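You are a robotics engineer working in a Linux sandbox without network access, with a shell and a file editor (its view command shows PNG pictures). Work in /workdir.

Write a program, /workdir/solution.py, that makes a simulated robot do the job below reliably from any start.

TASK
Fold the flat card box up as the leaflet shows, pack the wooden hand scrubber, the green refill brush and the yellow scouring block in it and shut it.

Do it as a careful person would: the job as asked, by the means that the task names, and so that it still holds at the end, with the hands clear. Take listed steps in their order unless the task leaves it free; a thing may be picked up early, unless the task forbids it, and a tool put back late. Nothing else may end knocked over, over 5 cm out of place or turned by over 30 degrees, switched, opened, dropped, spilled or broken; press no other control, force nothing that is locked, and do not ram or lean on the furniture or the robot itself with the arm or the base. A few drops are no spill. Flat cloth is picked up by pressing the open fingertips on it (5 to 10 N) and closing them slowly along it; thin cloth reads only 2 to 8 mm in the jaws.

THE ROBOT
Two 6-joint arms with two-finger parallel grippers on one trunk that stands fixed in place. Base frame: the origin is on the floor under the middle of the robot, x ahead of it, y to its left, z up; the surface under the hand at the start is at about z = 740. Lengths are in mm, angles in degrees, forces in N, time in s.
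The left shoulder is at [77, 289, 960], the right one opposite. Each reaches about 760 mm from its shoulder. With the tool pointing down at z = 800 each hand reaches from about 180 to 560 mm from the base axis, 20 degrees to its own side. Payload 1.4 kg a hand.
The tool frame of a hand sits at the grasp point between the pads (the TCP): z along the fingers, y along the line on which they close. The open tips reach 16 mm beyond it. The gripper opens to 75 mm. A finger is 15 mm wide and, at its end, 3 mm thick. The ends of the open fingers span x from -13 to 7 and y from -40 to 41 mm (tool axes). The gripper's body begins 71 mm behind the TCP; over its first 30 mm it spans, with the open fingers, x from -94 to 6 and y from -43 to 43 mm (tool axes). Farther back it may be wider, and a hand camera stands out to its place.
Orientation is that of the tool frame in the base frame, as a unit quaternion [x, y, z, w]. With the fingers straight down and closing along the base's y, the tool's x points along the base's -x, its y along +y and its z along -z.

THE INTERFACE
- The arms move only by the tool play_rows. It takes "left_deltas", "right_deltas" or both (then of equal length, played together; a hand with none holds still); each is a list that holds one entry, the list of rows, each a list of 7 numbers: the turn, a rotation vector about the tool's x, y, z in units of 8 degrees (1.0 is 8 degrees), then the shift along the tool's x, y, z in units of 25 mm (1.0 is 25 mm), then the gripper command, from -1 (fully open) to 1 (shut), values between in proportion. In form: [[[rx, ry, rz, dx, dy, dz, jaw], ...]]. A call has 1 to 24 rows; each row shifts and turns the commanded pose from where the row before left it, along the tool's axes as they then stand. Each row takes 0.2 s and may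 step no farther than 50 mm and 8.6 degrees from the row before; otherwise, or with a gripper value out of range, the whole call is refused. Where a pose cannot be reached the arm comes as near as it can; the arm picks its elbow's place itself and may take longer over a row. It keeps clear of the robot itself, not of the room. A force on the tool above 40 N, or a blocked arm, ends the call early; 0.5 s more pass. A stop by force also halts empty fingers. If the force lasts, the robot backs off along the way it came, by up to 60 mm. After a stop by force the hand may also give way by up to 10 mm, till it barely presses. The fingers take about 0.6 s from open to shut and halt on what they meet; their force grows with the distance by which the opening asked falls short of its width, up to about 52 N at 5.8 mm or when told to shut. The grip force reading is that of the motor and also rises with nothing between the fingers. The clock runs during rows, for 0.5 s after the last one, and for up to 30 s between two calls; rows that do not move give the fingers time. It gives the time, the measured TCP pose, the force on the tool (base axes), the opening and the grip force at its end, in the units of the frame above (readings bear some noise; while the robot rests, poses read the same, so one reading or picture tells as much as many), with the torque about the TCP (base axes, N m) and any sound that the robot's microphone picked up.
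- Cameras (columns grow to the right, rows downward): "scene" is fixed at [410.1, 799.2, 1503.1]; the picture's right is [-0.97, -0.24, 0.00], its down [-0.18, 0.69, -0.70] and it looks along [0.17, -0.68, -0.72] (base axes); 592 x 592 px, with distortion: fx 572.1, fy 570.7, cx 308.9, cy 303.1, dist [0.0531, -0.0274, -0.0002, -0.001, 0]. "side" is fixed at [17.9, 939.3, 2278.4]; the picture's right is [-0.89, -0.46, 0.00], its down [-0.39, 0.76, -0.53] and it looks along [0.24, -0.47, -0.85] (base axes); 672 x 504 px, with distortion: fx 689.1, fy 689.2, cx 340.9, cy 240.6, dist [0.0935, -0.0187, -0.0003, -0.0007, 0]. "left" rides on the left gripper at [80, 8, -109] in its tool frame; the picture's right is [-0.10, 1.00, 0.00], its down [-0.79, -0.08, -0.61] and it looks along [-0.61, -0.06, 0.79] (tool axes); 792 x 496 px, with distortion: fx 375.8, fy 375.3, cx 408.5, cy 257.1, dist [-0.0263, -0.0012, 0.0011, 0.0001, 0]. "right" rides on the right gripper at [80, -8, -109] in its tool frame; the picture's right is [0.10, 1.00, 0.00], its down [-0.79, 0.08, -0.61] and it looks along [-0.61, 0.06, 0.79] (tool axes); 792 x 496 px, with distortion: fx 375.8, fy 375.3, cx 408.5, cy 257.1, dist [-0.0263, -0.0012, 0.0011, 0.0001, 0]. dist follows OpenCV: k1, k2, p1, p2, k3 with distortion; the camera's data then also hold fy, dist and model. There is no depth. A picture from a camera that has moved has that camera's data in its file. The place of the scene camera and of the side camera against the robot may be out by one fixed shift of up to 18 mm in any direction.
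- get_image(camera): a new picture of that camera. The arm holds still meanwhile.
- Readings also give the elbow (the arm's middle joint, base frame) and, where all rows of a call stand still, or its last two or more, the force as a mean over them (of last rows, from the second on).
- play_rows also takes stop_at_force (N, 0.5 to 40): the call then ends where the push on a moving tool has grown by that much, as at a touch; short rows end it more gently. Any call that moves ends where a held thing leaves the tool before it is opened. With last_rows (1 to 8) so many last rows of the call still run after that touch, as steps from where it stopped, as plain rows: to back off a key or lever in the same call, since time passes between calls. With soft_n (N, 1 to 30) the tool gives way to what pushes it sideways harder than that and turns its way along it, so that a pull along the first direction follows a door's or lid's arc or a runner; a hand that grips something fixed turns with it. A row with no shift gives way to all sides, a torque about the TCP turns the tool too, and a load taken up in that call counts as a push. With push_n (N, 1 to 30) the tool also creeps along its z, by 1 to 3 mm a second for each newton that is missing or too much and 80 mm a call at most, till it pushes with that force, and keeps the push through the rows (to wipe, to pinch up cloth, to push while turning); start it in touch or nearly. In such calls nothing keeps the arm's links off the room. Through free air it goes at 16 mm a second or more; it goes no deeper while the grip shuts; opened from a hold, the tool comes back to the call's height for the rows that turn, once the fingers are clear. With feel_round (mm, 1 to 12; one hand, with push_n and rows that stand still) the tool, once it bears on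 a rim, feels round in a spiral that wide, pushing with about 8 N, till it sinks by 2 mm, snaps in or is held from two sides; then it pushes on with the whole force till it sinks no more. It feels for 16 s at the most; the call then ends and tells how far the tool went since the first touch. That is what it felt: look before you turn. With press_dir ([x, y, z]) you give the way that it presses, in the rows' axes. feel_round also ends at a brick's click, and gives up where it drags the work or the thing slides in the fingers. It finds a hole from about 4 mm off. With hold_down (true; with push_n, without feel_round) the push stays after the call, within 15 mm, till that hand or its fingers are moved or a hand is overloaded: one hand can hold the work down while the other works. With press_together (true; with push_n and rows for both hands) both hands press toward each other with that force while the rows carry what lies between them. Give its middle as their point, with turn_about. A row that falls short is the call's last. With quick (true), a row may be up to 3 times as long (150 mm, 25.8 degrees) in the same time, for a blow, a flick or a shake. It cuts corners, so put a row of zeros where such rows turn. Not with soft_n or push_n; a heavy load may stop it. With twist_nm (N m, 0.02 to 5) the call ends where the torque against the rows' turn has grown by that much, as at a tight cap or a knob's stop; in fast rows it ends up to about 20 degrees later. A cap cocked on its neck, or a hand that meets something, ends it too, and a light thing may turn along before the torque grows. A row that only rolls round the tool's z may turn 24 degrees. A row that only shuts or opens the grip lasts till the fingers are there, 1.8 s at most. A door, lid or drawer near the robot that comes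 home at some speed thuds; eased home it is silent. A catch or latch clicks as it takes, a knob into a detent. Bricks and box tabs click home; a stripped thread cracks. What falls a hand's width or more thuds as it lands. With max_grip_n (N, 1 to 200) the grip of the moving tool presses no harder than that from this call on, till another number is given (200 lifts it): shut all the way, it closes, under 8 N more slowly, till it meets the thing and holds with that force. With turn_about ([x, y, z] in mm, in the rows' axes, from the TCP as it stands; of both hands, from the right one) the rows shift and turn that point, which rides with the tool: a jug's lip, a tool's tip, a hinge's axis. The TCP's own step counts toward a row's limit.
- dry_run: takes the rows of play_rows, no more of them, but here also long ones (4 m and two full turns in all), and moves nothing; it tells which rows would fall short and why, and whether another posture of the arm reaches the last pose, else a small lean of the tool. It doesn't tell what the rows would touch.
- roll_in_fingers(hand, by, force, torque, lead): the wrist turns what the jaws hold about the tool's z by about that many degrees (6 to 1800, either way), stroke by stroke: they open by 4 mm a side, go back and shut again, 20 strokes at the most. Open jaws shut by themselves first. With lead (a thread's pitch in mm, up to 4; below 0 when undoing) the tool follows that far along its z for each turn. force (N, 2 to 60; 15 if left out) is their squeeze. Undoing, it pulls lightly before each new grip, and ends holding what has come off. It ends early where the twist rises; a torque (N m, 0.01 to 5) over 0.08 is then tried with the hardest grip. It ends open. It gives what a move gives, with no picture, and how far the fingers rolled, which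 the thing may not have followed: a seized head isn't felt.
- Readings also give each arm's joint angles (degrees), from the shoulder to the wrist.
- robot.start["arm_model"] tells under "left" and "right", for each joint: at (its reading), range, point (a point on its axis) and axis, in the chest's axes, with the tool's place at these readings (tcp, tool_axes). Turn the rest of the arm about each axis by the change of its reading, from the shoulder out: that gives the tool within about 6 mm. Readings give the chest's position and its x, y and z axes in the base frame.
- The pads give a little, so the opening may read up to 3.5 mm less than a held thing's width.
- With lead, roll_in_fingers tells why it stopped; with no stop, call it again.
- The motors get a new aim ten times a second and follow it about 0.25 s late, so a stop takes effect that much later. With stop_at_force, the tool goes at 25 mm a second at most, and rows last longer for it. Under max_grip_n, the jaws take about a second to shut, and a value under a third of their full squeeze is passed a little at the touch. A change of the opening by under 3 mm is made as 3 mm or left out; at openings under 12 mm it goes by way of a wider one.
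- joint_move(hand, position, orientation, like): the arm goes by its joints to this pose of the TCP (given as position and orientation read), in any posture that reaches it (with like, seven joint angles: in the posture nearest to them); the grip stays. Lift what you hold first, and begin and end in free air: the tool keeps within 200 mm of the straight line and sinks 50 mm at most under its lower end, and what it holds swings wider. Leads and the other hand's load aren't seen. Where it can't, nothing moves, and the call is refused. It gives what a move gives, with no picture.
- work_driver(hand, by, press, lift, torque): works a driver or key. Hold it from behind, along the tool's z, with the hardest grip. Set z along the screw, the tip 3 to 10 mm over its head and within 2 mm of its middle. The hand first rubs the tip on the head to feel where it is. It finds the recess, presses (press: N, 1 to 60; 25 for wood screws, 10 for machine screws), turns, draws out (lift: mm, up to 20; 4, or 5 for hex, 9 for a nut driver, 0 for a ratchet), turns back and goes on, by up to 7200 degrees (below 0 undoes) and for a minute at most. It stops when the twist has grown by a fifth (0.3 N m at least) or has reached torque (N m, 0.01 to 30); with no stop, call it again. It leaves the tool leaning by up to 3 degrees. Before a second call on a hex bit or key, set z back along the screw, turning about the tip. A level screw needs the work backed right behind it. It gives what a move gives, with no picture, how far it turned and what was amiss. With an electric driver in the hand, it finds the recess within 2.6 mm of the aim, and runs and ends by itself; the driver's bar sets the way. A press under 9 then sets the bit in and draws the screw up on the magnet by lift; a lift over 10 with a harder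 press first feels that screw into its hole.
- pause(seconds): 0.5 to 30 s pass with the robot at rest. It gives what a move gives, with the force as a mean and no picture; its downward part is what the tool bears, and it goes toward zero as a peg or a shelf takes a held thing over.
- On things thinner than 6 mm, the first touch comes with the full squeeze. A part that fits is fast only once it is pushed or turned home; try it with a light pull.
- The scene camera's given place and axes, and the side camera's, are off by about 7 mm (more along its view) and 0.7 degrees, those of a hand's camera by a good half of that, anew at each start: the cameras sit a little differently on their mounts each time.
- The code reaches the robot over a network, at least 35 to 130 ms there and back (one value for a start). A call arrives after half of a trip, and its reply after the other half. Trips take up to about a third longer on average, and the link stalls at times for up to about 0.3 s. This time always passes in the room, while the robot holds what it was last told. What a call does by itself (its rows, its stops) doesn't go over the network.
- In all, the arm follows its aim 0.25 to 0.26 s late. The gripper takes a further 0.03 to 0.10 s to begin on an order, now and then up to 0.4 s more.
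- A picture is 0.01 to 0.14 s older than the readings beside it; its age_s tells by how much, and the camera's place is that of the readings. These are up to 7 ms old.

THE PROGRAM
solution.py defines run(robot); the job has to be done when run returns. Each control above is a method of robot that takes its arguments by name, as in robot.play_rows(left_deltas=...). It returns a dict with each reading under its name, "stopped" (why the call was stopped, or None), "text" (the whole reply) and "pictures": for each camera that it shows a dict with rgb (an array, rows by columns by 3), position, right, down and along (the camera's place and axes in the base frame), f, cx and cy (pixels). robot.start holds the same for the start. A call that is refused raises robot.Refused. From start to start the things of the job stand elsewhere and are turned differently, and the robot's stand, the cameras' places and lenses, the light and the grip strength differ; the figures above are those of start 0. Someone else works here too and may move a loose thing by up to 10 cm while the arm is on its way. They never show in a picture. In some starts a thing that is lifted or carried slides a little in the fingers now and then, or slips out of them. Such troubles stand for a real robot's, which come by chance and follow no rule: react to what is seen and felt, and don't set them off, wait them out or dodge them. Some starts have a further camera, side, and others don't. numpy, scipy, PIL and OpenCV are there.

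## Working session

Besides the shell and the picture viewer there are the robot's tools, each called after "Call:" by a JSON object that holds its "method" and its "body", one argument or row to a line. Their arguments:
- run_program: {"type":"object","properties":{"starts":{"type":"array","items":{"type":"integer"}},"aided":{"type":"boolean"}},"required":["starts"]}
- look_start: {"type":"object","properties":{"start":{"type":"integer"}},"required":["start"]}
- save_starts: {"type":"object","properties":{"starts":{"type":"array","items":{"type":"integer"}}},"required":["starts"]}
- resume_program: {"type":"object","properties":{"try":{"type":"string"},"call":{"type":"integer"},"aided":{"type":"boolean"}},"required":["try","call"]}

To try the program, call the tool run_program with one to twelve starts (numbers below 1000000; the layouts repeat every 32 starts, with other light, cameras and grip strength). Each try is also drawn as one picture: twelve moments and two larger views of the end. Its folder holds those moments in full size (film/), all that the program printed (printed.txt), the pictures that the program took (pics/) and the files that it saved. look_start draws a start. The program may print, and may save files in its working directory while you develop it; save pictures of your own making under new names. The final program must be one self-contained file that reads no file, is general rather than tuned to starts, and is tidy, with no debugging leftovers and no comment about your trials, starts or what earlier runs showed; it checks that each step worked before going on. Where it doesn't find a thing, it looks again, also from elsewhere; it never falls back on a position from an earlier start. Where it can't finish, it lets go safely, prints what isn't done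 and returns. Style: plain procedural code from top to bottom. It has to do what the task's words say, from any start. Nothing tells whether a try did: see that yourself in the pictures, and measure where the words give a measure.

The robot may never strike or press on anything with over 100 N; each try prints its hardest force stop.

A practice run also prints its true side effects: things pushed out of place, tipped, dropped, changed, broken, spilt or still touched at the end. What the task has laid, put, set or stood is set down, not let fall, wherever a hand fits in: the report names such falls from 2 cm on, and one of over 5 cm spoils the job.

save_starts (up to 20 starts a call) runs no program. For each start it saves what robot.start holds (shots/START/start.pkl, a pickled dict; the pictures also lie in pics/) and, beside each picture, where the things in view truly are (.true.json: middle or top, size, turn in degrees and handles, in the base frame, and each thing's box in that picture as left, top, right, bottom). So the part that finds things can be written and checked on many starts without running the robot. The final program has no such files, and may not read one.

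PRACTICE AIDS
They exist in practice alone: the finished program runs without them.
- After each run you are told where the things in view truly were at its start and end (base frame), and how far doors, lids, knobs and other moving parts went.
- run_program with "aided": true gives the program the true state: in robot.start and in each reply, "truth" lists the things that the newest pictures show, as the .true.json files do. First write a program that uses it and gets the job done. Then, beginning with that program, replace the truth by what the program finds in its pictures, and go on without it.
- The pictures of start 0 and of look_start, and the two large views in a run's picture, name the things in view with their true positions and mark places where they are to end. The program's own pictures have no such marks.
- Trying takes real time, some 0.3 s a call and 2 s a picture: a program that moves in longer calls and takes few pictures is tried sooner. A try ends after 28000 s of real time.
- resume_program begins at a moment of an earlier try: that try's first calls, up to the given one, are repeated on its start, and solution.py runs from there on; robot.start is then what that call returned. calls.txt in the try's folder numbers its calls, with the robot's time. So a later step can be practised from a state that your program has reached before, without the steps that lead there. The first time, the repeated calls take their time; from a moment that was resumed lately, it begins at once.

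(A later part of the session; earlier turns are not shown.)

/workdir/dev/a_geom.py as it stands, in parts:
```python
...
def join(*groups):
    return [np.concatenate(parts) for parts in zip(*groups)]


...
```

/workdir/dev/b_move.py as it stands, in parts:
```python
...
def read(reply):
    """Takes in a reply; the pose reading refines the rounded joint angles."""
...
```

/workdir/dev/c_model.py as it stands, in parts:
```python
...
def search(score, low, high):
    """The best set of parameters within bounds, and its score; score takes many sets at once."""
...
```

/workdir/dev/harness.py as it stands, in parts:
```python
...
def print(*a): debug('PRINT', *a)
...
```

```bash
cd /workdir; ls runs/064_start49/*.png | tail -14; cut -c1-300 runs/064_start63/log.txt | sed -n '/CHECKPOINT 5/,$p' | head -150
```

```text
runs/064_start49/s064_over.png
runs/064_start49/s072_pried.png
runs/064_start49/s073_over.png
runs/064_start49/s084_shoved.png
runs/064_start49/s089_lid.png
runs/064_start49/s090_k3.00.png
runs/064_start49/s091_k4.00.png
runs/064_start49/s092_k5.00.png
runs/064_start49/s093_lid.png
runs/064_start49/s097_lid.png
runs/064_start49/s098_k3.00.png
runs/064_start49/s099_k4.00.png
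runs/064_start49/s100_k5.00.png
runs/064_start49/s101_lid.png
CHECKPOINT 5 964.5 real 1409 cpu 68 ['248200', '223704']
  in place left lid wing -3.34
  place [ 290  130 -100] -0.85
  route [389.1 115.2 -34.6] [ 290  130 -100] [ 0.5 -1.  -0.7] [79. 73. 69. 66. 63. 61. 60. 60. 59. 56. 40. 20.]
  carry left left side [30.  -0.5 14.8  0.5] 4 -0.02
  #53 glance left 62/87 at 388 114 -35 err [-15.8  -0.8  -0.5   0.5]
 [1N 2.1] [2N 2.1] [2N 2.1] [2N 2.1]    led tip [-95.6  30.4  70.2] F [ 0. -5.  0.]
  #54 look 0.89 at 292 130 -100 err [-14.3   1.9  -0.7   0.3] LS=90 RS=90 LF=83(90) RF=87(90) LB=93(87) RB=93(89) FW=90 WT=84(80) IW=96(99) BW=34
== left lid wing 160 left [   8.2   -1.7    1.  -209.6   37.2] -0.88
  #55 glance right 61/64 at 292 132 -100 err [-14.1   4.1  -1.1   0.3]
    holds tip [ 14.7 165.6   5.7] F [ 4. -3. 24.]
  #56 glance left 35/56 at 297 131 -100 err [-9.1  2.7 -1.1  0.2]
    table tip [-143.5  209.7    0.5] F [0. 1. 8.]
    bears tip [-136.2  208.4    1. ] F [-10.  -8.   2.]
    pried err [-9.   2.7 -1.1  0.1] LB=87 RB=89 WT=80 IW=99 LW=7 tip [-156.5  206.1   27. ] F [ 1. -5.  0.]
  ODD None stopped in row 2 (left hand): the force on the tool passed its limit at 58 N (the readings are from after the stop); the commanded pose is now the measured one []
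      ['work', 'fold_side', 'bear', 'go', 'settle'] (array([-5.3, 90.2, 14.3, 86.7, 52. , -8.5]), [-2.7, 2.0, 2.8]) (array([ 47.9,  54.1,  79.6,  22.1, 112.2,  96.9]), [-1.4, -1.6, 6.5])
PRINT the left arm was held up
  #58 look 0.68 at 296 131 -100 err [-10.1   3.   -0.9  -0.4] LS=90 RS=90 LF=83(90) RF=87 LB=93(87) RB=93(89) FW=90 WT=84(80) IW=96(99) BW=34 LW=6
== left lid wing 160 left [   8.4   -2.9    0.8 -209.6   37.2] -0.85
  #59 glance right 59/65 at 291 131 -99 err [-15.    3.   -0.2  -0.4]
    holds tip [ 15.9 167.1   3.9] F [ 3.  3. 22.]
  #60 glance left 25/49 at 299 130 -101 err [-7.1  1.3 -1.3 -0.5]
    table tip [-142.1  209.3    6.9] F [ 1. -3.  5.]
    bears tip [-128.1  207.     7.1] F [-5. -1. -1.]
 [3 3.0N r36] [13 3.6N r36] [20 4.7N r35] [33 5.5N r34] [53 5.4N r34] [79 5.0N r31] [106 4.0N r30] [125 3.1N r29] [135 1.6N r32] [153 1.6N r32] [159 2.2N r32]    over err [-7.   1.3 -1.5 -0.6] LB=87 RB=89 WT=80 IW=99 LW=151 tip [-62.7 206.7  20.5] F [-2.  1.  5.]
  #62 look 0.71 at 293 133 -100 err [-12.3   4.2  -1.   -0.2] LS=90 RS=90 LF=83(90) RF=87 LB=93(87) RB=93(89) FW=90 WT=84(80) IW=96(99) BW=34 LW=86
== right lid wing 160 right [ 11.9   6.4  -0.1 200.9  37.5] -0.76
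  #63 glance left 54/55 at 292 128 -100 err [-13.3  -1.2  -0.4  -0.3]
    holds tip [-12.7 159.3   1.2] F [-6. -2. 26.]
  #64 glance right 46/52 at 293 129 -100 err [-13.3   0.2  -0.4  -0.2]
    table tip [142.1 201.1  -1.5] F [ 2. -3.  8.]
    bears tip [137.6 199.3  -1.6] F [18. -6.  0.]
    pried err [-13.3   0.2  -0.4  -0.3] LB=87 RB=89 IW=99 RW=10 tip [155.5 198.6  25.4] F [-5.  5. -1.]
    table tip [146.3 197.3  -1.8] F [ 3. -0.  8.]
    bears tip [130.2 199.3   0.3] F [ 5. -5.  2.]
 [6 3.0N r38] [19 3.4N r37] [26 4.2N r37] [43 5.1N r37] [65 4.9N r33] [88 4.4N r34] [107 4.3N r35] [121 5.1N r29] [141 4.7N r31] [161 4.7N r31]    over err [-13.5   0.1  -0.2  -0.5] LB=87 RB=89 IW=99 RW=160 tip [ 63.9 200.9  11. ] F [ 4. -2.  4.]
  #67 look 0.91 at 291 130 -99 err [-15.1   1.8  -0.1   0.2] LS=90 RS=90 LF=83(90) RF=87(90) LB=93(87) RB=93(89) FW=90 WT=84(80) IW=96(99) BW=34 LW=87 RW=86
== right lid wing 166 right [  8.1  -0.2  -0.8 212.   38.1] -0.25
  #68 glance left 60/62 at 294 127 -100 err [-12.5  -0.8  -0.2   0.1]
    holds tip [-12.5 162.6   5.4] F [-5. -2. 25.]
  #69 glance right 46/48 at 292 130 -100 err [-14.8   1.5  -0.7   0.1]
 [68 3.0N r34] [94 1.8N r36] [111 1.7N r33] [127 1.9N r31] [142 2.5N r31] [158 3.1N r32] [164 3.6N r33]    over err [-14.8   1.4  -0.5   0. ] LB=87 RB=89 IW=99 RW=157 tip [ 60.7 212.   12.9] F [ 3. -4.  5.]
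  #71 look 0.89 at 292 130 -100 err [-14.6   1.5  -0.1   0.3] LS=90 RS=90 LF=83(90) RF=87(90) LB=93(87) RB=93(89) FW=90 WT=84(80) IW=96(99) BW=34 LW=87 RW=89
CHECKPOINT 6 1299.4 real 1883 cpu 84 ['248200', '223928']
  in place base -2.37
  place [390 110  -8] -0.48
  route [291.5 129.6 -99.5] [390 110  -8] [ 0.5 -1.  -0.7] [49. 52. 49. 47. 46. 47. 50. 54. 60. 68. 79. 90.]
  carry left left side [30.   0.7 13.9  1. ] 4 -0.01
  #72 glance left 69/95 at 289 130 -100 err [-17.1   1.5  -0.2   0.3]
 [0N 2.1] [0N 2.1] [0N 2.1] [0N 2.1] [0N 2.1] [1N 2.1] [0N 2.1] [1N 2.1]    led tip [-96.4  29.8  69.6] F [-0.  1. -3.]
  #73 look 0.94 at 390 116 -8 err [-15.2   1.9  -0.4  -0.9] LS=90 RS=90 LF=83(90) RF=87(90) LB=93(87) RB=93 FW=90 WT=84(80) IW=96(99) BW=32 LW=84 RW=92
== base 0 left left side [30.  -0.2 -0.1 -0.5] -0.48
  #74 glance left 53/54 at 392 115 -8 err [-12.9   1.2  -0.8  -1.4]
 [1N 2.1] [3N 2.1]    led tip [-97.4  -0.1  33.8] F [-6.  0.  7.]
  #75 look 0.82 at 389 111 -9 err [-13.5   0.1  -0.5] LS=90 RS=90 LF=83(90) RF=87 LB=93(87) RB=93 FW=90 WT=84(80) IW=96(99) BW=33 LW=85 RW=91
CHECKPOINT 7 1406.7 real 2031 cpu 97 ['248200', '223940']
== lid flap 0 left [18.  -1.3 29.6  0.1] -0.56
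  #76 glance right 37/90 at 390 110 -9 err [-12.6  -0.4   0.1]
    holds tip [23.1  5.4  5.8] F [ 1. -1. 25.]
  #77 glance left 81/95 at 388 109 -10 err [-14.1  -1.3  -1.7]
 [1N 2.2] [1N 2.2] [1N 2.2] [2N 2.2] [3N 2.2] [4N 2.2] [4N 2.2] [5N 2.2]    led tip [  4.5 152.9 188.5] F [-3.  3.  0.]
  #78 look 0.92 at 388 111 -8 err [-13.1   0.3  -0.5] LS=90 RS=90 LF=83(90) RF=87(90) LB=93(88) RB=93 FW=90 WT=84(80) IW=96(99) BW=37 LID=23 FL=45 LW=87 RW=90
CHECKPOINT 8 1480.0 real 2133 cpu 101 ['248200', '223956']
spot yellow scouring block 0 0
spot yellow scouring block 0.98 [ 426.6 -149.3]
== pack yellow scouring block right [ -9.8  -0.3 157.1   9.2  -0. ] -0.02
  glance at yellow scouring block 0.97 [4.5 1.4] 1.1036926767568997
    down -3.5 gap 71.0 tip [  76.7 -252.1    1.5] F [ 0. -1.  5.]
    grip 44.5 tip [  75.  -253.2    1.8] F [-1. -0.  4.]
  #79 glance right 45/49 at 389 112 -8 err [-12.1   0.5  -0. ]
    down -0.4 gap 44.5 tip [-41.7   9.8   3.6] F [2. 6. 8.]
    packed 0.98 tip [-40.8   7.2  67.4] F [ 0.  0. -2.]
spot green refill brush 0 0
spot green refill brush 0.6 [ 519.8 -137.9]
spot green refill brush 0.93 [ 520.7 -138.2]
== pack green refill brush right [-21.8  -0.1 151.5  70.9  -0. ] -0.07
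  glance at green refill brush 0.92 [-0.9  0.5] 126.98107316986415
    down -3.3 gap 75.0 tip [ 161.5 -229.7    2.8] F [0. 0. 5.]
    grip 47.4 tip [ 161.6 -227.9    3.2] F [1. 0. 5.]
  #80 glance right 40/42 at 391 112 -8 err [-8.8  0.3 -0.7]
    down -0.7 gap 47.4 tip [25.9 34.3  4.4] F [-1. -1.  4.]
    packed 0.94 tip [27.5 30.4 68. ] F [ 0.  0. -2.]
spot wooden hand scrubber 0 0
spot wooden hand scrubber 0.63 [ 602.7 -133.8]
spot wooden hand scrubber 0.86 [ 612.5 -129.6]
== pack wooden hand scrubber right [ -0.2  12.  168.8  23.9   0.1] -1.7
  shove ['right', array([-16. ,  -5.2, -94.3])] -0.04
    shoved err [-8.8  0.6 -0.7] LF=90 RF=90 RB=89 WT=80 IW=99 tip [ 188.4 -223.8   10.4] F [ 6.  1. -2.]
spot wooden hand scrubber 0 0
spot wooden hand scrubber 0.97 [ 522. -133.]
== pack wooden hand scrubber right [-14.2   0.7 157.4  -7.3  -0. ] -0.03
  glance at wooden hand scrubber 0.94 [ 3.5 -2.4] -0.10121601028845105
    down -3.9 gap 58.0 tip [ 168.5 -225.     1.7] F [ 0. -2.  4.]
    grip 31.2 tip [ 168.6 -224.3    2.2] F [-1. -1.  5.]
  #82 glance right 36/56 at 390 113 -8 err [-10.2   0.9  -0.2]
    down -1.7 gap 31.2 tip [ 30.3 -20.3   2.9] F [-3. -1.  5.]
    packed 0.93 tip [ 34.3 -23.1  73.8] F [-4. -4. -1.]
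CHECKPOINT 9 1659.6 real 2321 cpu 109 ['248200', '224288']
== lid 0 left [-6.   0.3  0.3] [  0.    0.1   0.1 -29.8] -0.48
  #83 glance right 61/67 at 385 112 -8 err [-15.3   0.8  -0.6]
    holds tip [-12.2 -90.3  -0.5] F [-3. -4. 22.]
  #84 glance left 49/73 at 386 106 -7 err [-13.6  -4.7   0.7]
 [k0.3 0.4N] [k0.7 0.5N] [k1.0 1.0N] [k1.3 2.0N] [k1.7 4.5N] [k2.0 8.3N]    lid err [-12.    7.5   0.2] LF=90 RF=90 WT=80 IW=99 BW=91 LID=40 LW=84 tip [-1.9 42.  86. ] F [-1. 10. 16.]
    k2.25 0.0N back [ 0.2 -4.3 -8.2] tip [ -1.4 -79.1 110.2] F [-3. -3. -1.]
    k2.50 0.0N back [ 0.6 -4.5 -9.1] tip [  2.9 -74.3 108.2] F [4. 2. 0.]
    k2.75 0.0N back [  1.   -4.7 -10.1] tip [ -2.  -76.1 101.6] F [-0.  1. -3.]
    k3.00 0.0N back [  1.4  -4.9 -11.2] err [-8.6 20.6  1.9] LF=90 RF=90 LB=99 RB=99 WT=80 IW=99 BW=91 LID=40 tip [  0.1 -73.4  98.9] F [-3. -2.  1.]
    k3.25 0.2N back [  1.8  -5.3 -12.4] tip [  0.3 -70.9  97.8] F [ 0. -2.  2.]
    k3.50 0.1N back [  2.2  -5.6 -13.7] tip [ -0.1 -69.6  94.4] F [ 1. -3. -2.]
    k3.75 0.8N back [  2.6  -6.5 -15.1] tip [ -0.4 -69.9  90.8] F [-0. -4. -0.]
    k4.00 1.8N back [  3.1  -7.7 -16.5] err [-8.8 21.3  1.5] LF=90 RF=90 LB=99 RB=99 WT=80 IW=99 BW=91 LID=39 FL=57 tip [ -0.7 -69.2  87.8] F [ 2. -4. -2.]
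    k4.25 2.4N back [  3.7  -9.1 -18.7] tip [ -0.5 -68.5  81.2] F [-3. -7.  2.]
    k4.50 2.3N back [  4.5 -10.3 -21.4] tip [  0.6 -67.3  74. ] F [-1. -6. -1.]
    k4.75 2.1N back [  5.4 -11.5 -24.6] tip [  0.8 -66.6  67.2] F [-1. -7.  1.]
    k5.00 1.6N back [  6.  -11.5 -27.6] err [-10.1  29.4   1. ] LF=90 RF=90 LB=107 RB=106 WT=80 IW=99 BW=91 LID=40 FL=75 tip [  1.6 -69.6  60.1] F [ 3. -0.  0.]
 [k5.4 10.4N] [k5.6 12.0N] [k5.8 12.0N] [k6.0 12.0N]    lid err [-10.1  30.4   1. ] LB=105 RB=105 WT=80 IW=99 BW=91 LID=40 FL=23 LW=77 tip [ 0.4 19.7 83.8] F [-3.  8. 26.]
  #90 look 0.73 at 376 56 -6 err [-16.1  -2.7  -0.4] LS=90 RS=90 LF=83(90) RF=87(90) LB=93(88) RB=93 FW=90 WT=84(80) IW=96(99) BW=94 LID=84(21) FL=81(37) LW=87(77) RW=90
CHECKPOINT 10 1782.0 real 2525 cpu 115 ['248200', '224292']
```

View /workdir/runs/064_start49/film.png

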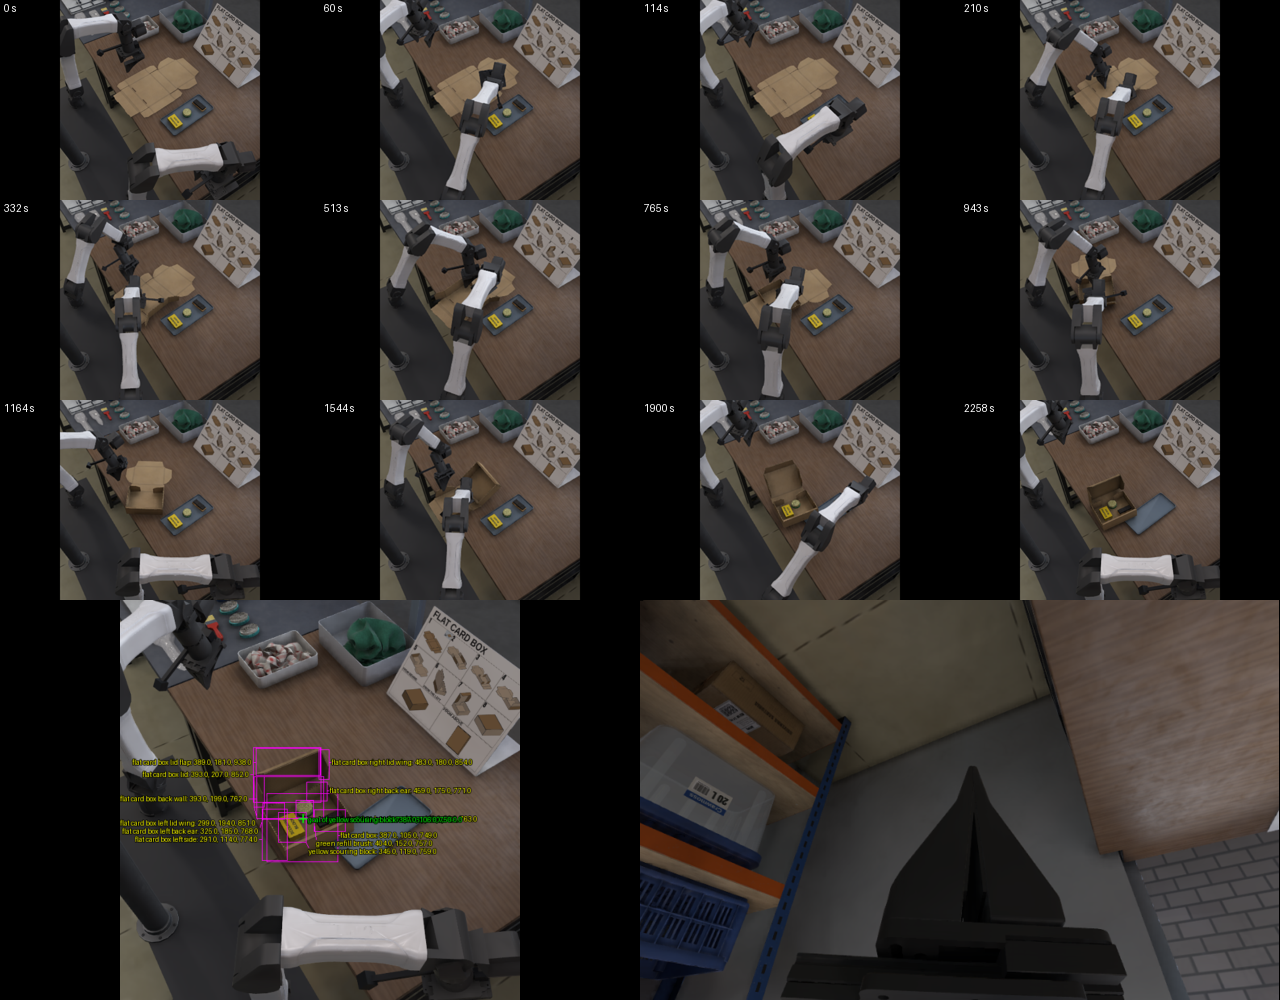

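```bash
cd /workdir; cat > /tmp/w.py <<'E'
import re,glob
for f in sorted(glob.glob('runs/06[134]_*/log.txt')):
    L=open(f).read().split('\n'); out=[]
    for i,l in enumerate(L):
        m=re.match(r'== (left|right) lid wing (\d+) (\w+)',l)
        if m:
            k='LW' if m[1]=='left' else 'RW'; over=rest=aim=None
            for l2 in L[i+1:i+16]:
                if l2.startswith('=='): break
                if ' over ' in l2:
                    t=re.search(k+r'=(\d+)',l2); over=t and t[1]; a=re.findall(r'\[(-?\d+) ([\d.]+)N r(\d+)\]',l2); aim=a[-1] if a else None
                if ' look ' in l2:
                    t=re.search(k+r'=(\d+(\(\d+\))?)',l2); rest=t and t[1]; break
            if over: out.append(f'{k}{m[2]}:{aim[0]}/{aim[1]}N/{over}->{rest}')
    ck=[i for i,l in enumerate(L) if l.startswith('CHECKPOINT 8')]
    last=re.findall(r'[LR]W=\S+',L[ck[0]-1]) if ck else ''
    print(f[5:-8],' '.join(out),last)
E
python3 /tmp/w.py
```

```text
061_start10 LW160:164/3.9N/163->91 RW160:159/3.7N/158->82(86) RW166:166/2.1N/160->93 ['LW=91', 'RW=94']
061_start16 LW160:163/2.9N/163->89 RW160:164/5.2N/163->89 ['LW=88', 'RW=89']
061_start18 LW160:162/3.1N/159->87 
061_start23 LW160:161/3.4N/160->99(90) 
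061_start25 LW160:168/2.4N/160->80(87) 
061_start28 LW160:161/3.4N/163->93 RW160:161/4.6N/162->90 ['LW=92', 'RW=90']
061_start32 LW160:160/4.5N/160->91 RW160:163/2.9N/164->89 ['LW=91', 'RW=91']
061_start35  
061_start37 LW160:162/3.4N/165->93 RW160:161/3.4N/161->89 ['LW=90(93)', 'RW=88']
061_start40 LW160:160/3.5N/156->83 LW166:164/3.8N/165->92 RW160:166/3.7N/167->89 ['LW=93', 'RW=91']
061_start41 LW160:162/3.4N/162->91 RW160:160/4.1N/159->85 RW166:170/4.1N/172->97 ['LW=89', 'RW=100']
061_start6 LW160:161/2.9N/155->88 RW160:160/3.3N/160->92 ['LW=88', 'RW=90']
063_start13 LW160:162/3.8N/161->89 RW160:162/3.3N/162->91 ['LW=39(90)', 'RW=91']
063_start17  
063_start18 LW160:164/2.6N/162->89 RW160:160/3.5N/161->89 ['LW=90', 'RW=90']
063_start21 LW160:162/3.1N/160->88 RW160:164/3.8N/163->89 ['LW=88', 'RW=93']
063_start23 LW160:162/2.4N/156->88 RW160:162/4.2N/160->87 ['LW=88', 'RW=89']
063_start25 LW160:160/3.8N/153->82 RW160:163/3.9N/163->92 LW166:166/3.5N/164->95 ['LW=92', 'RW=91']
063_start29 LW160:160/3.6N/158->88 RW160:163/4.5N/161->87 ['LW=89', 'RW=89']
063_start3  
063_start30 LW160:160/1.8N/153->84 RW160:162/3.7N/160->87 LW166:166/2.4N/167->99 ['LW=96', 'RW=90']
063_start31 LW160:162/3.1N/154->87 RW160:162/4.8N/160->86 LW166:167/2.5N/168->100 ['LW=96(98)', 'RW=89']
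063_start35  
063_start37 LW160:162/2.7N/164->92 RW160:162/3.9N/162->85(88) RW166:165/3.6N/163->91 ['LW=92', 'RW=93']
064_start11 LW160:163/1.3N/161->93 RW160:168/4.8N/170->93 ['LW=93', 'RW=94']
064_start15 LW160:161/4.1N/156->83 RW160:165/3.5N/164->87(90) LW166:166/2.9N/168->98 ['LW=96', 'RW=91']
064_start19 LW160:162/3.4N/164->92 RW160:165/3.8N/164->88 ['LW=90', 'RW=91']
064_start20  
064_start22  
064_start24 RW160:160/3.5N/160->89 
064_start26 RW160:162/3.5N/160->87 LW160:164/3.8N/164->94 ['LW=92', 'RW=87']
064_start27 LW160:161/2.9N/156->86 RW160:163/3.9N/162->87 ['LW=88', 'RW=90']
064_start4 LW160:161/3.0N/157->85 
064_start49 LW160:162/2.9N/161->90 RW160:160/1.0N/158->91 ['LW=88(91)', 'RW=89']
064_start63 LW160:159/2.2N/151->86 RW160:161/4.7N/160->86 RW166:164/3.6N/157->89 ['LW=87', 'RW=90']
064_start67 LW160:163/4.1N/162->90 RW160:163/3.8N/162->90 ['LW=87(90)', 'RW=86(91)']
```

```bash
cd /workdir/dev; cat g_see.py
```

```text
# ---------------------------------------------------------------- pictures

def camera_pose(picture):
    T = shift(picture['position'])
    T[:3, :3] = Rotation.from_matrix(np.transpose([picture[axis] for axis in ('right', 'down', 'along')])).as_matrix()
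    return T


def pixels(view, X, pose=None):
    """Where points appear in a view."""
    X = apply(inv(view['pose'] if pose is None else pose), X)
    x, y = np.moveaxis(np.clip(X[..., :2] / np.maximum(X[..., 2:], 1), -2, 2), -1, 0)
    k1, k2, p1, p2, k3 = view.get('dist', [0] * 5)
    r2 = np.minimum(x * x + y * y, 2)
    gain = 1 + r2 * (k1 + r2 * (k2 + r2 * k3))
    return vec(view['f'] * (x * gain + 2 * p1 * x * y + p2 * (r2 + 2 * x * x)) + view['cx'],
               view.get('fy', view['f']) * (y * gain + 2 * p2 * x * y + p1 * (r2 + 2 * y * y)) + view['cy'])


def sample(image, at):
    return map_coordinates(image, [at[..., 1], at[..., 0]], order=1)


def make_view(picture, pose):
    """Adds the brightness, two colour measures that shade leaves alone, and where no arm is in the way."""
    red, green, blue = np.moveaxis(np.log(cv2.GaussianBlur(picture['rgb'].astype(np.float32), (0, 0), .9) + 8), -1, 0)
    view = dict(picture, pose=pose, light=green.copy(), warm=red - green, tone=green - .45 * red - .55 * blue)
    view['open'] = np.pad(np.ones(np.array(red.shape) - 6, np.float32), 3)
    for h in HANDS:
        middles, radii = arm_balls(h, S[h]['q'], opening(h))
        for X, at, r in zip(apply(inv(pose), middles), pixels(view, middles), radii):
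            if X[2] > r + 30 and norm(X[:2]) < 1.6 * X[2]:
                cv2.circle(view['open'], at.astype(int).tolist(), int(view['f'] * (r + 6) / X[2]) + 2, 0, -1)
    return view


def take_picture(camera):
    reply = S['robot'].get_image(camera=camera)
    listen(reply)
    return reply['pictures'][camera]


def take_view(h):
    picture = take_picture(h)
    return dict(make_view(picture, true_pose(h) @ S[h]['mount']), hand=h, q=S[h]['q'])


def peak(strength, offsets):
    """For each row, the place and the height of its highest hump."""
    top = strength.max(1)
    weights = np.maximum(strength - .6 * top[:, None], 0) * (np.abs(offsets - offsets[strength.argmax(1), None]) < 3)
    return weights @ offsets / (weights.sum(1) + 1e-9), top


def robust_step(J, miss, scale, sigma, prior, spread):
    """The step that best takes out these misses and the priors' misses, heedless of outliers, with its covariance."""
    step = np.zeros(len(prior))
    for widen in (3, 2, 1.4, 1, 1, 1):
        weights = 1 / (1 + ((miss - J @ step) / (scale * widen))**2)**2 / sigma**2
        covariance = inv(J.T @ (J * weights[:, None]) + np.diag(spread**-2.))
        step = covariance @ (J.T @ (weights * miss) + prior / spread**2)
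    return step, covariance


# ---------------------------------------------------------------- finding the box in pictures

WIDE = (20, 14, 10, 7, 5, 4, 4)  # pixels searched for an edge, round by round


def panel_model(name):
    """The planes that bound a panel, and points with their directions along its rim."""
    corners = np.c_[PANELS[name][3], np.zeros(len(PANELS[name][3]))]
    planes, points, ways = [(0, 0, 1, -CARD), (0, 0, -1, 0)], [], []
    for a, b in zip(corners, np.roll(corners, -1, 0)):
        way = (b - a) / norm(b - a)
        planes.append((way[1], -way[0], 0, way[0] * a[1] - way[1] * a[0]))
        for X in a + np.arange(4, norm(b - a) - 3, 7)[:, None] * way:
            on_tab = X[1] < -187 and 33 < abs(X[0]) < 74
            if not on_tab:
                points.append(X)
                ways.append(way)
    return np.array(planes, float), np.array(points), np.array(ways)


MODELS = {name: panel_model(name) for name in PANELS}


def cast(eye, targets, poses):
    """How far along the way from the eye to each target the box is met (1 at the target), and its normal there."""
    depth, normals = np.full(len(targets), np.inf), np.zeros((len(targets), 3))
    for name, T in poses.items():
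        planes = MODELS[name][0] @ inv(T)
        rate = (targets - eye) @ planes[:, :3].T + 1e-9
        t = -(planes[:, :3] @ eye + planes[:, 3]) / rate
        enter = np.where(rate < 0, t, 0)
        near = enter.max(1)
        met = (near < np.where(rate > 0, t, np.inf).min(1)) & (near < depth)
        depth[met], normals[met] = near[met], planes[enter[met].argmax(1), :3]
    return depth, normals


def box_edges(view, box, names=PANELS):
    """Points of the box's edges that a view should show: their panel, place on the blank, place in the room, the way
    across the edge (outward on the silhouette), and whether they are on the silhouette."""
    poses, eye = panel_poses(box), view['pose'][:3, 3]
    rims = [(name, z) for name in names for z in (0, CARD / 2, CARD)]
    panel = np.concatenate([[list(PANELS).index(name)] * len(MODELS[name][1]) for name, _ in rims])
    flat = np.vstack([MODELS[name][1] + z * UP for name, z in rims])
    X = np.vstack([apply(poses[name], MODELS[name][1] + z * UP) for name, z in rims])
    across = np.cross(X - eye, np.vstack([MODELS[name][2] @ poses[name][:3, :3].T for name, _ in rims]))
    steep = norm(across) / norm(X - eye) > .25
    across /= norm(across)[:, None]
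    shown = steep & (sample(view['open'], pixels(view, X)) > .99)
    panel, flat, X, across = panel[shown], flat[shown], X[shown], across[shown]
    depth, normals = cast(eye, (X + np.multiply.outer([-4, -.4, .4, 4], across)).reshape(-1, 3), poses)
    met, normals = np.isfinite(depth).reshape(4, -1), normals.reshape(4, -1, 3)
    behind = (np.minimum(depth, 9).reshape(4, -1) - 1) * norm(X - eye)
    middle = flat[:, 2] == CARD / 2
    on_table = eye[0] + (X[:, 0] - eye[0]) * (eye[2] - TABLE) / np.maximum(eye[2] - X[:, 2], 1) > S['edge'] + 5
    outer = ~middle & on_table & (met[0] == met[1]) & (met[2] == met[3]) & (met[1] != met[2])
    inner = middle & met.all(0) & (np.abs(behind[1:3].min(0)) < 5) & ((normals[0] * normals[3]).sum(1) < .8)
    across[met[3]] *= -1
    return [part[outer | inner] for part in (panel, flat, X, across, outer)]


def edge_profiles(view, X, across, outer, reach):
    """The edges' pixels and normals, offsets along these, and how strong an edge there is at each (1 is plain)."""
    at = pixels(view, X)
    normal = pixels(view, X + across) - at
    normal /= norm(normal)[:, None]
    offsets = np.arange(-reach - 2, reach + 2.1, .5)
    grid = at[:, None] + offsets[:, None] * normal[:, None] + np.multiply.outer([-2, 0, 2], normal[:, None, ::-1] * [1, -1])
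    tone, light, free = (sample(view[key], grid).mean(0) for key in ('tone', 'light', 'open'))
    strength = np.where(outer[:, None], (tone[:, :-8] - tone[:, 8:]) / .06, np.abs(light[:, :-8] - light[:, 8:]) / .2)
    return at, normal, offsets[4:-4], strength * (np.minimum(free[:, :-8], free[:, 8:]) > .99)


def fit_box(views, box, spreads, camera_spread=(1.5, .3), reaches=(14, 10, 7, 5, 4, 4)):
    """Adjusts the named values of the box's state, each within its spread, and the cameras' poses to the pictures.
    Gives the state, the cameras' poses, the covariance and, for each view, which silhouette points were found."""
    keys, prior = list(spreads), np.array([box[key] for key in spreads], float)
    n, about = len(keys), np.array([0, 0, 150.])
    spread = np.r_[list(spreads.values()), np.tile(np.repeat(camera_spread, 3), len(views))]
    x = np.zeros(len(spread))
    for reach in reaches:
        varied = {**box, **dict(zip(keys, (prior + x[:n] + np.eye(n + 1, n, -1) * .1).T))}
        poses = np.stack([np.broadcast_to(T, (n + 1, 4, 4)) for T in panel_poses(varied).values()], 1)
        rows, found = [], []
        for i, view in enumerate(views):
            own = slice(n + 6 * i, n + 6 * i + 6)
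            cameras = [view['pose'] @ nudge(x[own] + step, about) for step in np.eye(7, 6, -1) * .1]
            view = dict(view, pose=cameras[0])
            panel, flat, X, across, outer = box_edges(view, {**box, **dict(zip(keys, prior + x[:n]))})
            at, normal, offsets, strength = edge_profiles(view, X, across, outer, reach)
            miss, top = peak(strength * (1 - .3 * (offsets / reach)**2), offsets)
            J = np.zeros((len(X), len(x)))
            moved = np.einsum('knij,nj->kni', poses[1:, panel, :3], np.c_[flat, np.ones(len(X))])
            J[:, :n] = ((pixels(view, moved) - at) * normal).sum(-1).T * 10
            J[:, own] = ((pixels(view, X, np.array(cameras[1:])) - at) * normal).sum(-1).T * 10
            rows.append((J[top > .5], miss[top > .5], np.where(outer, 1, 2.5)[top > .5]))
            found.append(((top > .5) & (np.abs(miss) < 2))[outer])
        J, miss, loose = join(*rows)
        step, covariance = robust_step(J, miss, max(reach / 3, 1.5) * np.sqrt(loose), 1.5 * loose, -x, spread)
        x += step
    cameras = [view['pose'] @ nudge(x[n + 6 * i:n + 6 * i + 6], about) for i, view in enumerate(views)]
    return {**box, **dict(zip(keys, prior + x[:n]))}, cameras, covariance, found


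def with_angles(box, names, angles):
    """The state with these creases at one angle, or at one each."""
    return {**box, **dict(zip(names, np.broadcast_to(angles, len(names))))}


def scan_angles(views, box, names, angles):
    """The state, of those with the creases at these angles, in which their panels' edges stand out best."""
    moving = [name for name, (parent, *_) in PANELS.items() if name in names or parent in names or 'tip' in names]
    scores = np.zeros(len(angles))
    for i, angle in enumerate(angles):
        for view in views:
            _, _, X, across, outer = box_edges(view, with_angles(box, names, angle), moving)
            scores[i] += (np.minimum(edge_profiles(view, X, across, outer, 3)[3].max(1, initial=0), 1.2) - .45).sum()
    return with_angles(box, names, angles[scores.argmax()])


def locate_box(views, box, shifts, turns):
    """The state, of those shifted and turned by so much, whose silhouette parts card from table best."""
    probes = []
    for view in views:
        eye, poses = view['pose'][:3, 3], panel_poses(box)
        X = apply(blank_pose(box), np.mgrid[-210:211:15, -250:381:15, 3:4].reshape(3, -1).T)
        met = np.isfinite(cast(eye, X, poses)[0]).reshape(29, -1).astype(np.uint8)
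        band = cv2.morphologyEx(met, cv2.MORPH_GRADIENT, np.ones((5, 5))).ravel() > 0
        probes.append((apply(inv(blank_pose(box)), X[band]), met.ravel()[band] * 2. - 1))

    def score(P):
        total = 0
        for view, (X, sign) in zip(views, probes):
            at = pixels(view, apply(blank_pose(dict(zip(PLACE, P.T))), X))
            tone, free = sample(view['tone'], at), sample(view['open'], at) * (sample(view['light'], at) > 3.7)
            level = (tone * free).sum(1, keepdims=True) / (free.sum(1, keepdims=True) + 1)
            total = total + (np.clip(tone - level, -.04, .04) * free) @ sign
        return total

    steps = np.arange(-shifts, shifts + 1, 25)
    grid = vec(*np.meshgrid(steps, steps, np.arange(-turns, turns + 1, 10))).reshape(-1, 3) + [box['x'], box['y'], box['yaw']]
    scores = np.concatenate([score(part) for part in np.array_split(grid, len(grid) // 500 + 1)])
    best, _ = max((search(score, P - [25, 25, 10], P + [25, 25, 10]) for P in grid[np.argsort(-scores)[:3]]), key=second)
    return {**box, 'x': best[0], 'y': best[1], 'yaw': wrap(best[2])}
```

```bash
cd /workdir; for f in runs/06[34]_*/log.txt; do if grep -q "^== lid 0" $f; then echo "$f"; grep -E "lid err|k3.00 |k4.00 |k5.00 " $f | sed -E 's/ (LF|RF|LB|RB|WT|IW)=[0-9]+//g; s/back \[[^]]*\]//; s/err \[[^]]*\]//; s/\[k0.3.*k1.3 [0-9.]*N\]//; s/\[k5.4.*k5.8 [0-9.]*N\]//; s/F \[.*//; s/  */ /g' | tr '\n' '|' | cut -c1-420; echo; fi; done
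```

```text
runs/063_start13/log.txt
 [k1.7 1.1N] [k2.0 1.8N] lid BW=90 LID=54 LW=90 tip [-4.7 30.9 80.6] | k3.00 1.8N BW=85 LID=69 FL=68 LW=90 tip [ -0.4 -70.6 100.9] | k4.00 4.7N BW=85 LID=71 FL=94 LW=90 tip [ -0.2 -62.8 87.1] | k5.00 4.3N BW=86 LID=80 FL=103 LW=90 tip [ -0.3 -64.9 60.1] | [k6.0 3.4N] lid BW=88 LID=95 FL=85 LW=90 tip [-1. 26.8 54.7] |

runs/063_start18/log.txt
 [k1.7 2.0N] [k2.0 2.4N] lid BW=90 LID=57 tip [-0.7 31.5 80.7] | k3.00 1.7N BW=85 LID=71 FL=58 tip [ 1. -70.6 100.7] | k4.00 5.1N BW=85 LID=73 FL=89 tip [ 0.4 -62.3 87.5] | k5.00 5.0N BW=87 LID=81 FL=106 tip [ 0.4 -64.3 60.3] | [k6.0 0.8N] lid BW=88 LID=95 tip [-2.5 26.5 55.4] |

runs/063_start21/log.txt
 [k1.7 1.2N] [k2.0 1.4N] lid BW=90 LID=57 tip [-5. 32.9 79.7] | k3.00 2.8N BW=85 LID=70 FL=60 tip [ -0.3 -71.7 102.8] | k4.00 5.9N BW=85 LID=72 FL=94 tip [ 0.7 -60.9 89.5] | k5.00 5.7N BW=86 LID=80 FL=104 tip [ 0.6 -64. 62.8] | [k6.0 3.4N] lid BW=88 LID=94 tip [-0.7 26.4 55.8] |

runs/063_start25/log.txt
 [k1.7 1.1N] [k2.0 1.8N] lid BW=90 LID=56 tip [-2.5 32.5 80.3] | k3.00 1.9N BW=85 LID=68 FL=68 tip [ -1.6 -71.1 101.2] | k4.00 4.1N BW=85 LID=71 FL=91 tip [ -2.1 -64.1 86.1] | k5.00 4.2N BW=87 LID=82 FL=100 tip [ -2.1 -66.5 58.2] | [k6.0 4.1N] lid BW=88 LID=95 tip [-0.7 26.9 55.1] |

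runs/063_start29/log.txt
 [k1.7 2.2N] [k2.0 2.4N] lid BW=90 LID=58 tip [-3.1 33.8 78.8] | k3.00 1.7N BW=85 LID=70 FL=63 tip [ -1.6 -72.1 100. ] | k4.00 4.0N BW=85 LID=72 FL=89 tip [ -1.2 -62.9 88.3] | k5.00 4.4N BW=87 LID=81 FL=100 tip [ -0.9 -65.3 59.6] | [k6.0 3.0N] lid BW=88 LID=94 FL=86 tip [-1.3 26.6 56.4] |

runs/063_start30/log.txt
 [k1.7 1.3N] [k2.0 1.3N] lid BW=90 LID=56 tip [-1.1 33.3 79.3] | k3.00 1.9N BW=85 LID=68 FL=67 tip [ 1.3 -73.4 100.1] | k4.00 4.1N BW=85 LID=70 FL=90 tip [ 1.9 -64.3 88.4] | k5.00 3.2N BW=86 LID=80 FL=95 tip [ 0.7 -66.2 60.5] | [k6.0 2.0N] lid BW=88 LID=94 FL=86 tip [-1.2 26.4 55.9] |

runs/063_start37/log.txt
 [k1.7 1.8N] [k2.0 2.2N] lid BW=90 LID=53 tip [-3. 32.9 79.9] | k3.00 1.6N BW=85 LID=70 FL=61 tip [ -0.5 -70.5 101.8] | k4.00 4.3N BW=85 LID=73 FL=87 tip [ -1.7 -63.3 86.6] | k5.00 4.7N BW=87 LID=81 FL=100 tip [ -1.2 -63.8 60.1] | [k6.0 2.9N] lid BW=88 LID=94 FL=86 tip [-1.5 26.5 55.8] |

runs/064_start11/log.txt
 [k1.7 1.8N] [k2.0 2.6N] lid BW=90 LID=54 tip [-1.2 29.7 81.8] | k3.00 1.3N BW=85 LID=70 FL=63 tip [ -0.2 -71.9 101.4] | k4.00 3.5N BW=85 LID=71 FL=91 tip [ -0.5 -62.6 88.7] | k5.00 3.9N BW=87 LID=82 FL=98 tip [ -0.7 -66. 58.6] | [k6.0 3.3N] lid BW=88 LID=93 FL=87 RW=91 tip [-1.3 25.9 56.4] |

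runs/064_start15/log.txt
 [k1.7 0.9N] [k2.0 1.1N] lid BW=90 LID=55 tip [-0.7 33.1 80.3] | k3.00 1.7N BW=84 LID=68 FL=77 tip [ -1.6 -72.4 98. ] | k4.00 3.1N BW=85 LID=71 FL=96 tip [ -2.6 -63.8 84.2] | k5.00 2.5N BW=86 LID=78 FL=102 tip [ -2.8 -65.9 58.6] | [k6.0 3.3N] lid BW=88 LID=95 FL=85 tip [-0.7 26.4 55.5] |

runs/064_start19/log.txt
 [k1.7 1.1N] [k2.0 1.7N] lid BW=90 LID=53 tip [-2.1 31.1 81.6] | k3.00 1.3N BW=85 LID=69 FL=67 tip [ -0.3 -71.2 98.9] | k4.00 4.3N BW=85 LID=71 FL=88 tip [ -0.8 -64.1 87.1] | k5.00 4.4N BW=86 LID=80 FL=102 tip [ -0.6 -65.1 59.9] | [k6.0 2.3N] lid BW=88 LID=95 tip [-2.5 26.5 55.8] |

runs/064_start26/log.txt
 [k1.7 1.8N] [k2.0 2.3N] lid BW=90 LID=56 tip [-1.5 33.2 80.4] | k3.00 1.8N BW=84 LID=67 FL=73 tip [ -0.7 -70.7 99.8] | k4.00 3.0N BW=85 LID=70 FL=90 tip [ -1.1 -63.9 86.3] | k5.00 3.3N BW=86 LID=80 FL=95 tip [ -1. -66.3 58.1] | [k6.0 2.8N] lid BW=88 LID=95 tip [-1.7 25.8 55. ] |

runs/064_start27/log.txt
 [k1.7 1.5N] [k2.0 1.6N] lid BW=90 LID=58 tip [ 1.3 34.3 79.3] | k3.00 2.9N BW=85 LID=69 FL=66 tip [ 0.1 -71.8 102.6] | k4.00 6.3N BW=85 LID=71 FL=99 tip [ -0.6 -61.6 88.9] | k5.00 5.6N BW=87 LID=78 FL=110 tip [ 0.6 -64.5 62.1] | [k6.0 2.8N] lid BW=88 LID=95 tip [-0.7 25.8 55.8] |

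runs/064_start49/log.txt
 [k1.7 1.8N] [k2.0 2.1N] lid BW=90 LID=63 tip [ 0.8 34. 79.9] | k3.00 2.7N BW=86 LID=74 FL=58 tip [ 0.3 -72.8 100.8] | k4.00 5.2N BW=86 LID=77 FL=78 tip [ 1.3 -64.6 88.1] | k5.00 11.0N BW=87 LID=77 FL=80 tip [ 1.1 -67. 81.6] | [k6.0 10.4N] lid BW=90 LID=87 FL=27 tip [-1.4 22.6 65.9] | [k1.7 1.3N] [k2.0 0.4N] lid BW=85 LID=72 FL=36 tip [-2.2 33.9 78.4] | k3.00 1.9N BW=86 LID=74 FL=56 tip [ 1.7 -70.7 102. ] | k4.00 5.2

runs/064_start63/log.txt
 [k1.7 4.5N] [k2.0 8.3N] lid BW=91 LID=40 LW=84 tip [-1.9 42. 86. ] | k3.00 0.0N BW=91 LID=40 tip [ 0.1 -73.4 98.9] | k4.00 1.8N BW=91 LID=39 FL=57 tip [ -0.7 -69.2 87.8] | k5.00 1.6N BW=91 LID=40 FL=75 tip [ 1.6 -69.6 60.1] | [k6.0 12.0N] lid BW=91 LID=40 FL=23 LW=77 tip [ 0.4 19.7 83.8] |

runs/064_start67/log.txt
 [k1.7 1.6N] [k2.0 1.9N] lid BW=90 LID=58 LW=90 tip [-0.9 34.6 78.8] | k3.00 2.5N BW=84 LID=68 FL=69 LW=90 tip [ -1. -71.2 100.5] | k4.00 4.3N BW=85 LID=70 FL=96 LW=90 tip [ -0.6 -61.8 88.6] | k5.00 3.5N BW=86 LID=79 FL=103 LW=90 tip [ -0.8 -65.4 58.4] | [k6.0 4.2N] lid BW=88 LID=95 FL=85 RW=89 tip [-1.1 27.1 53.5] |
```

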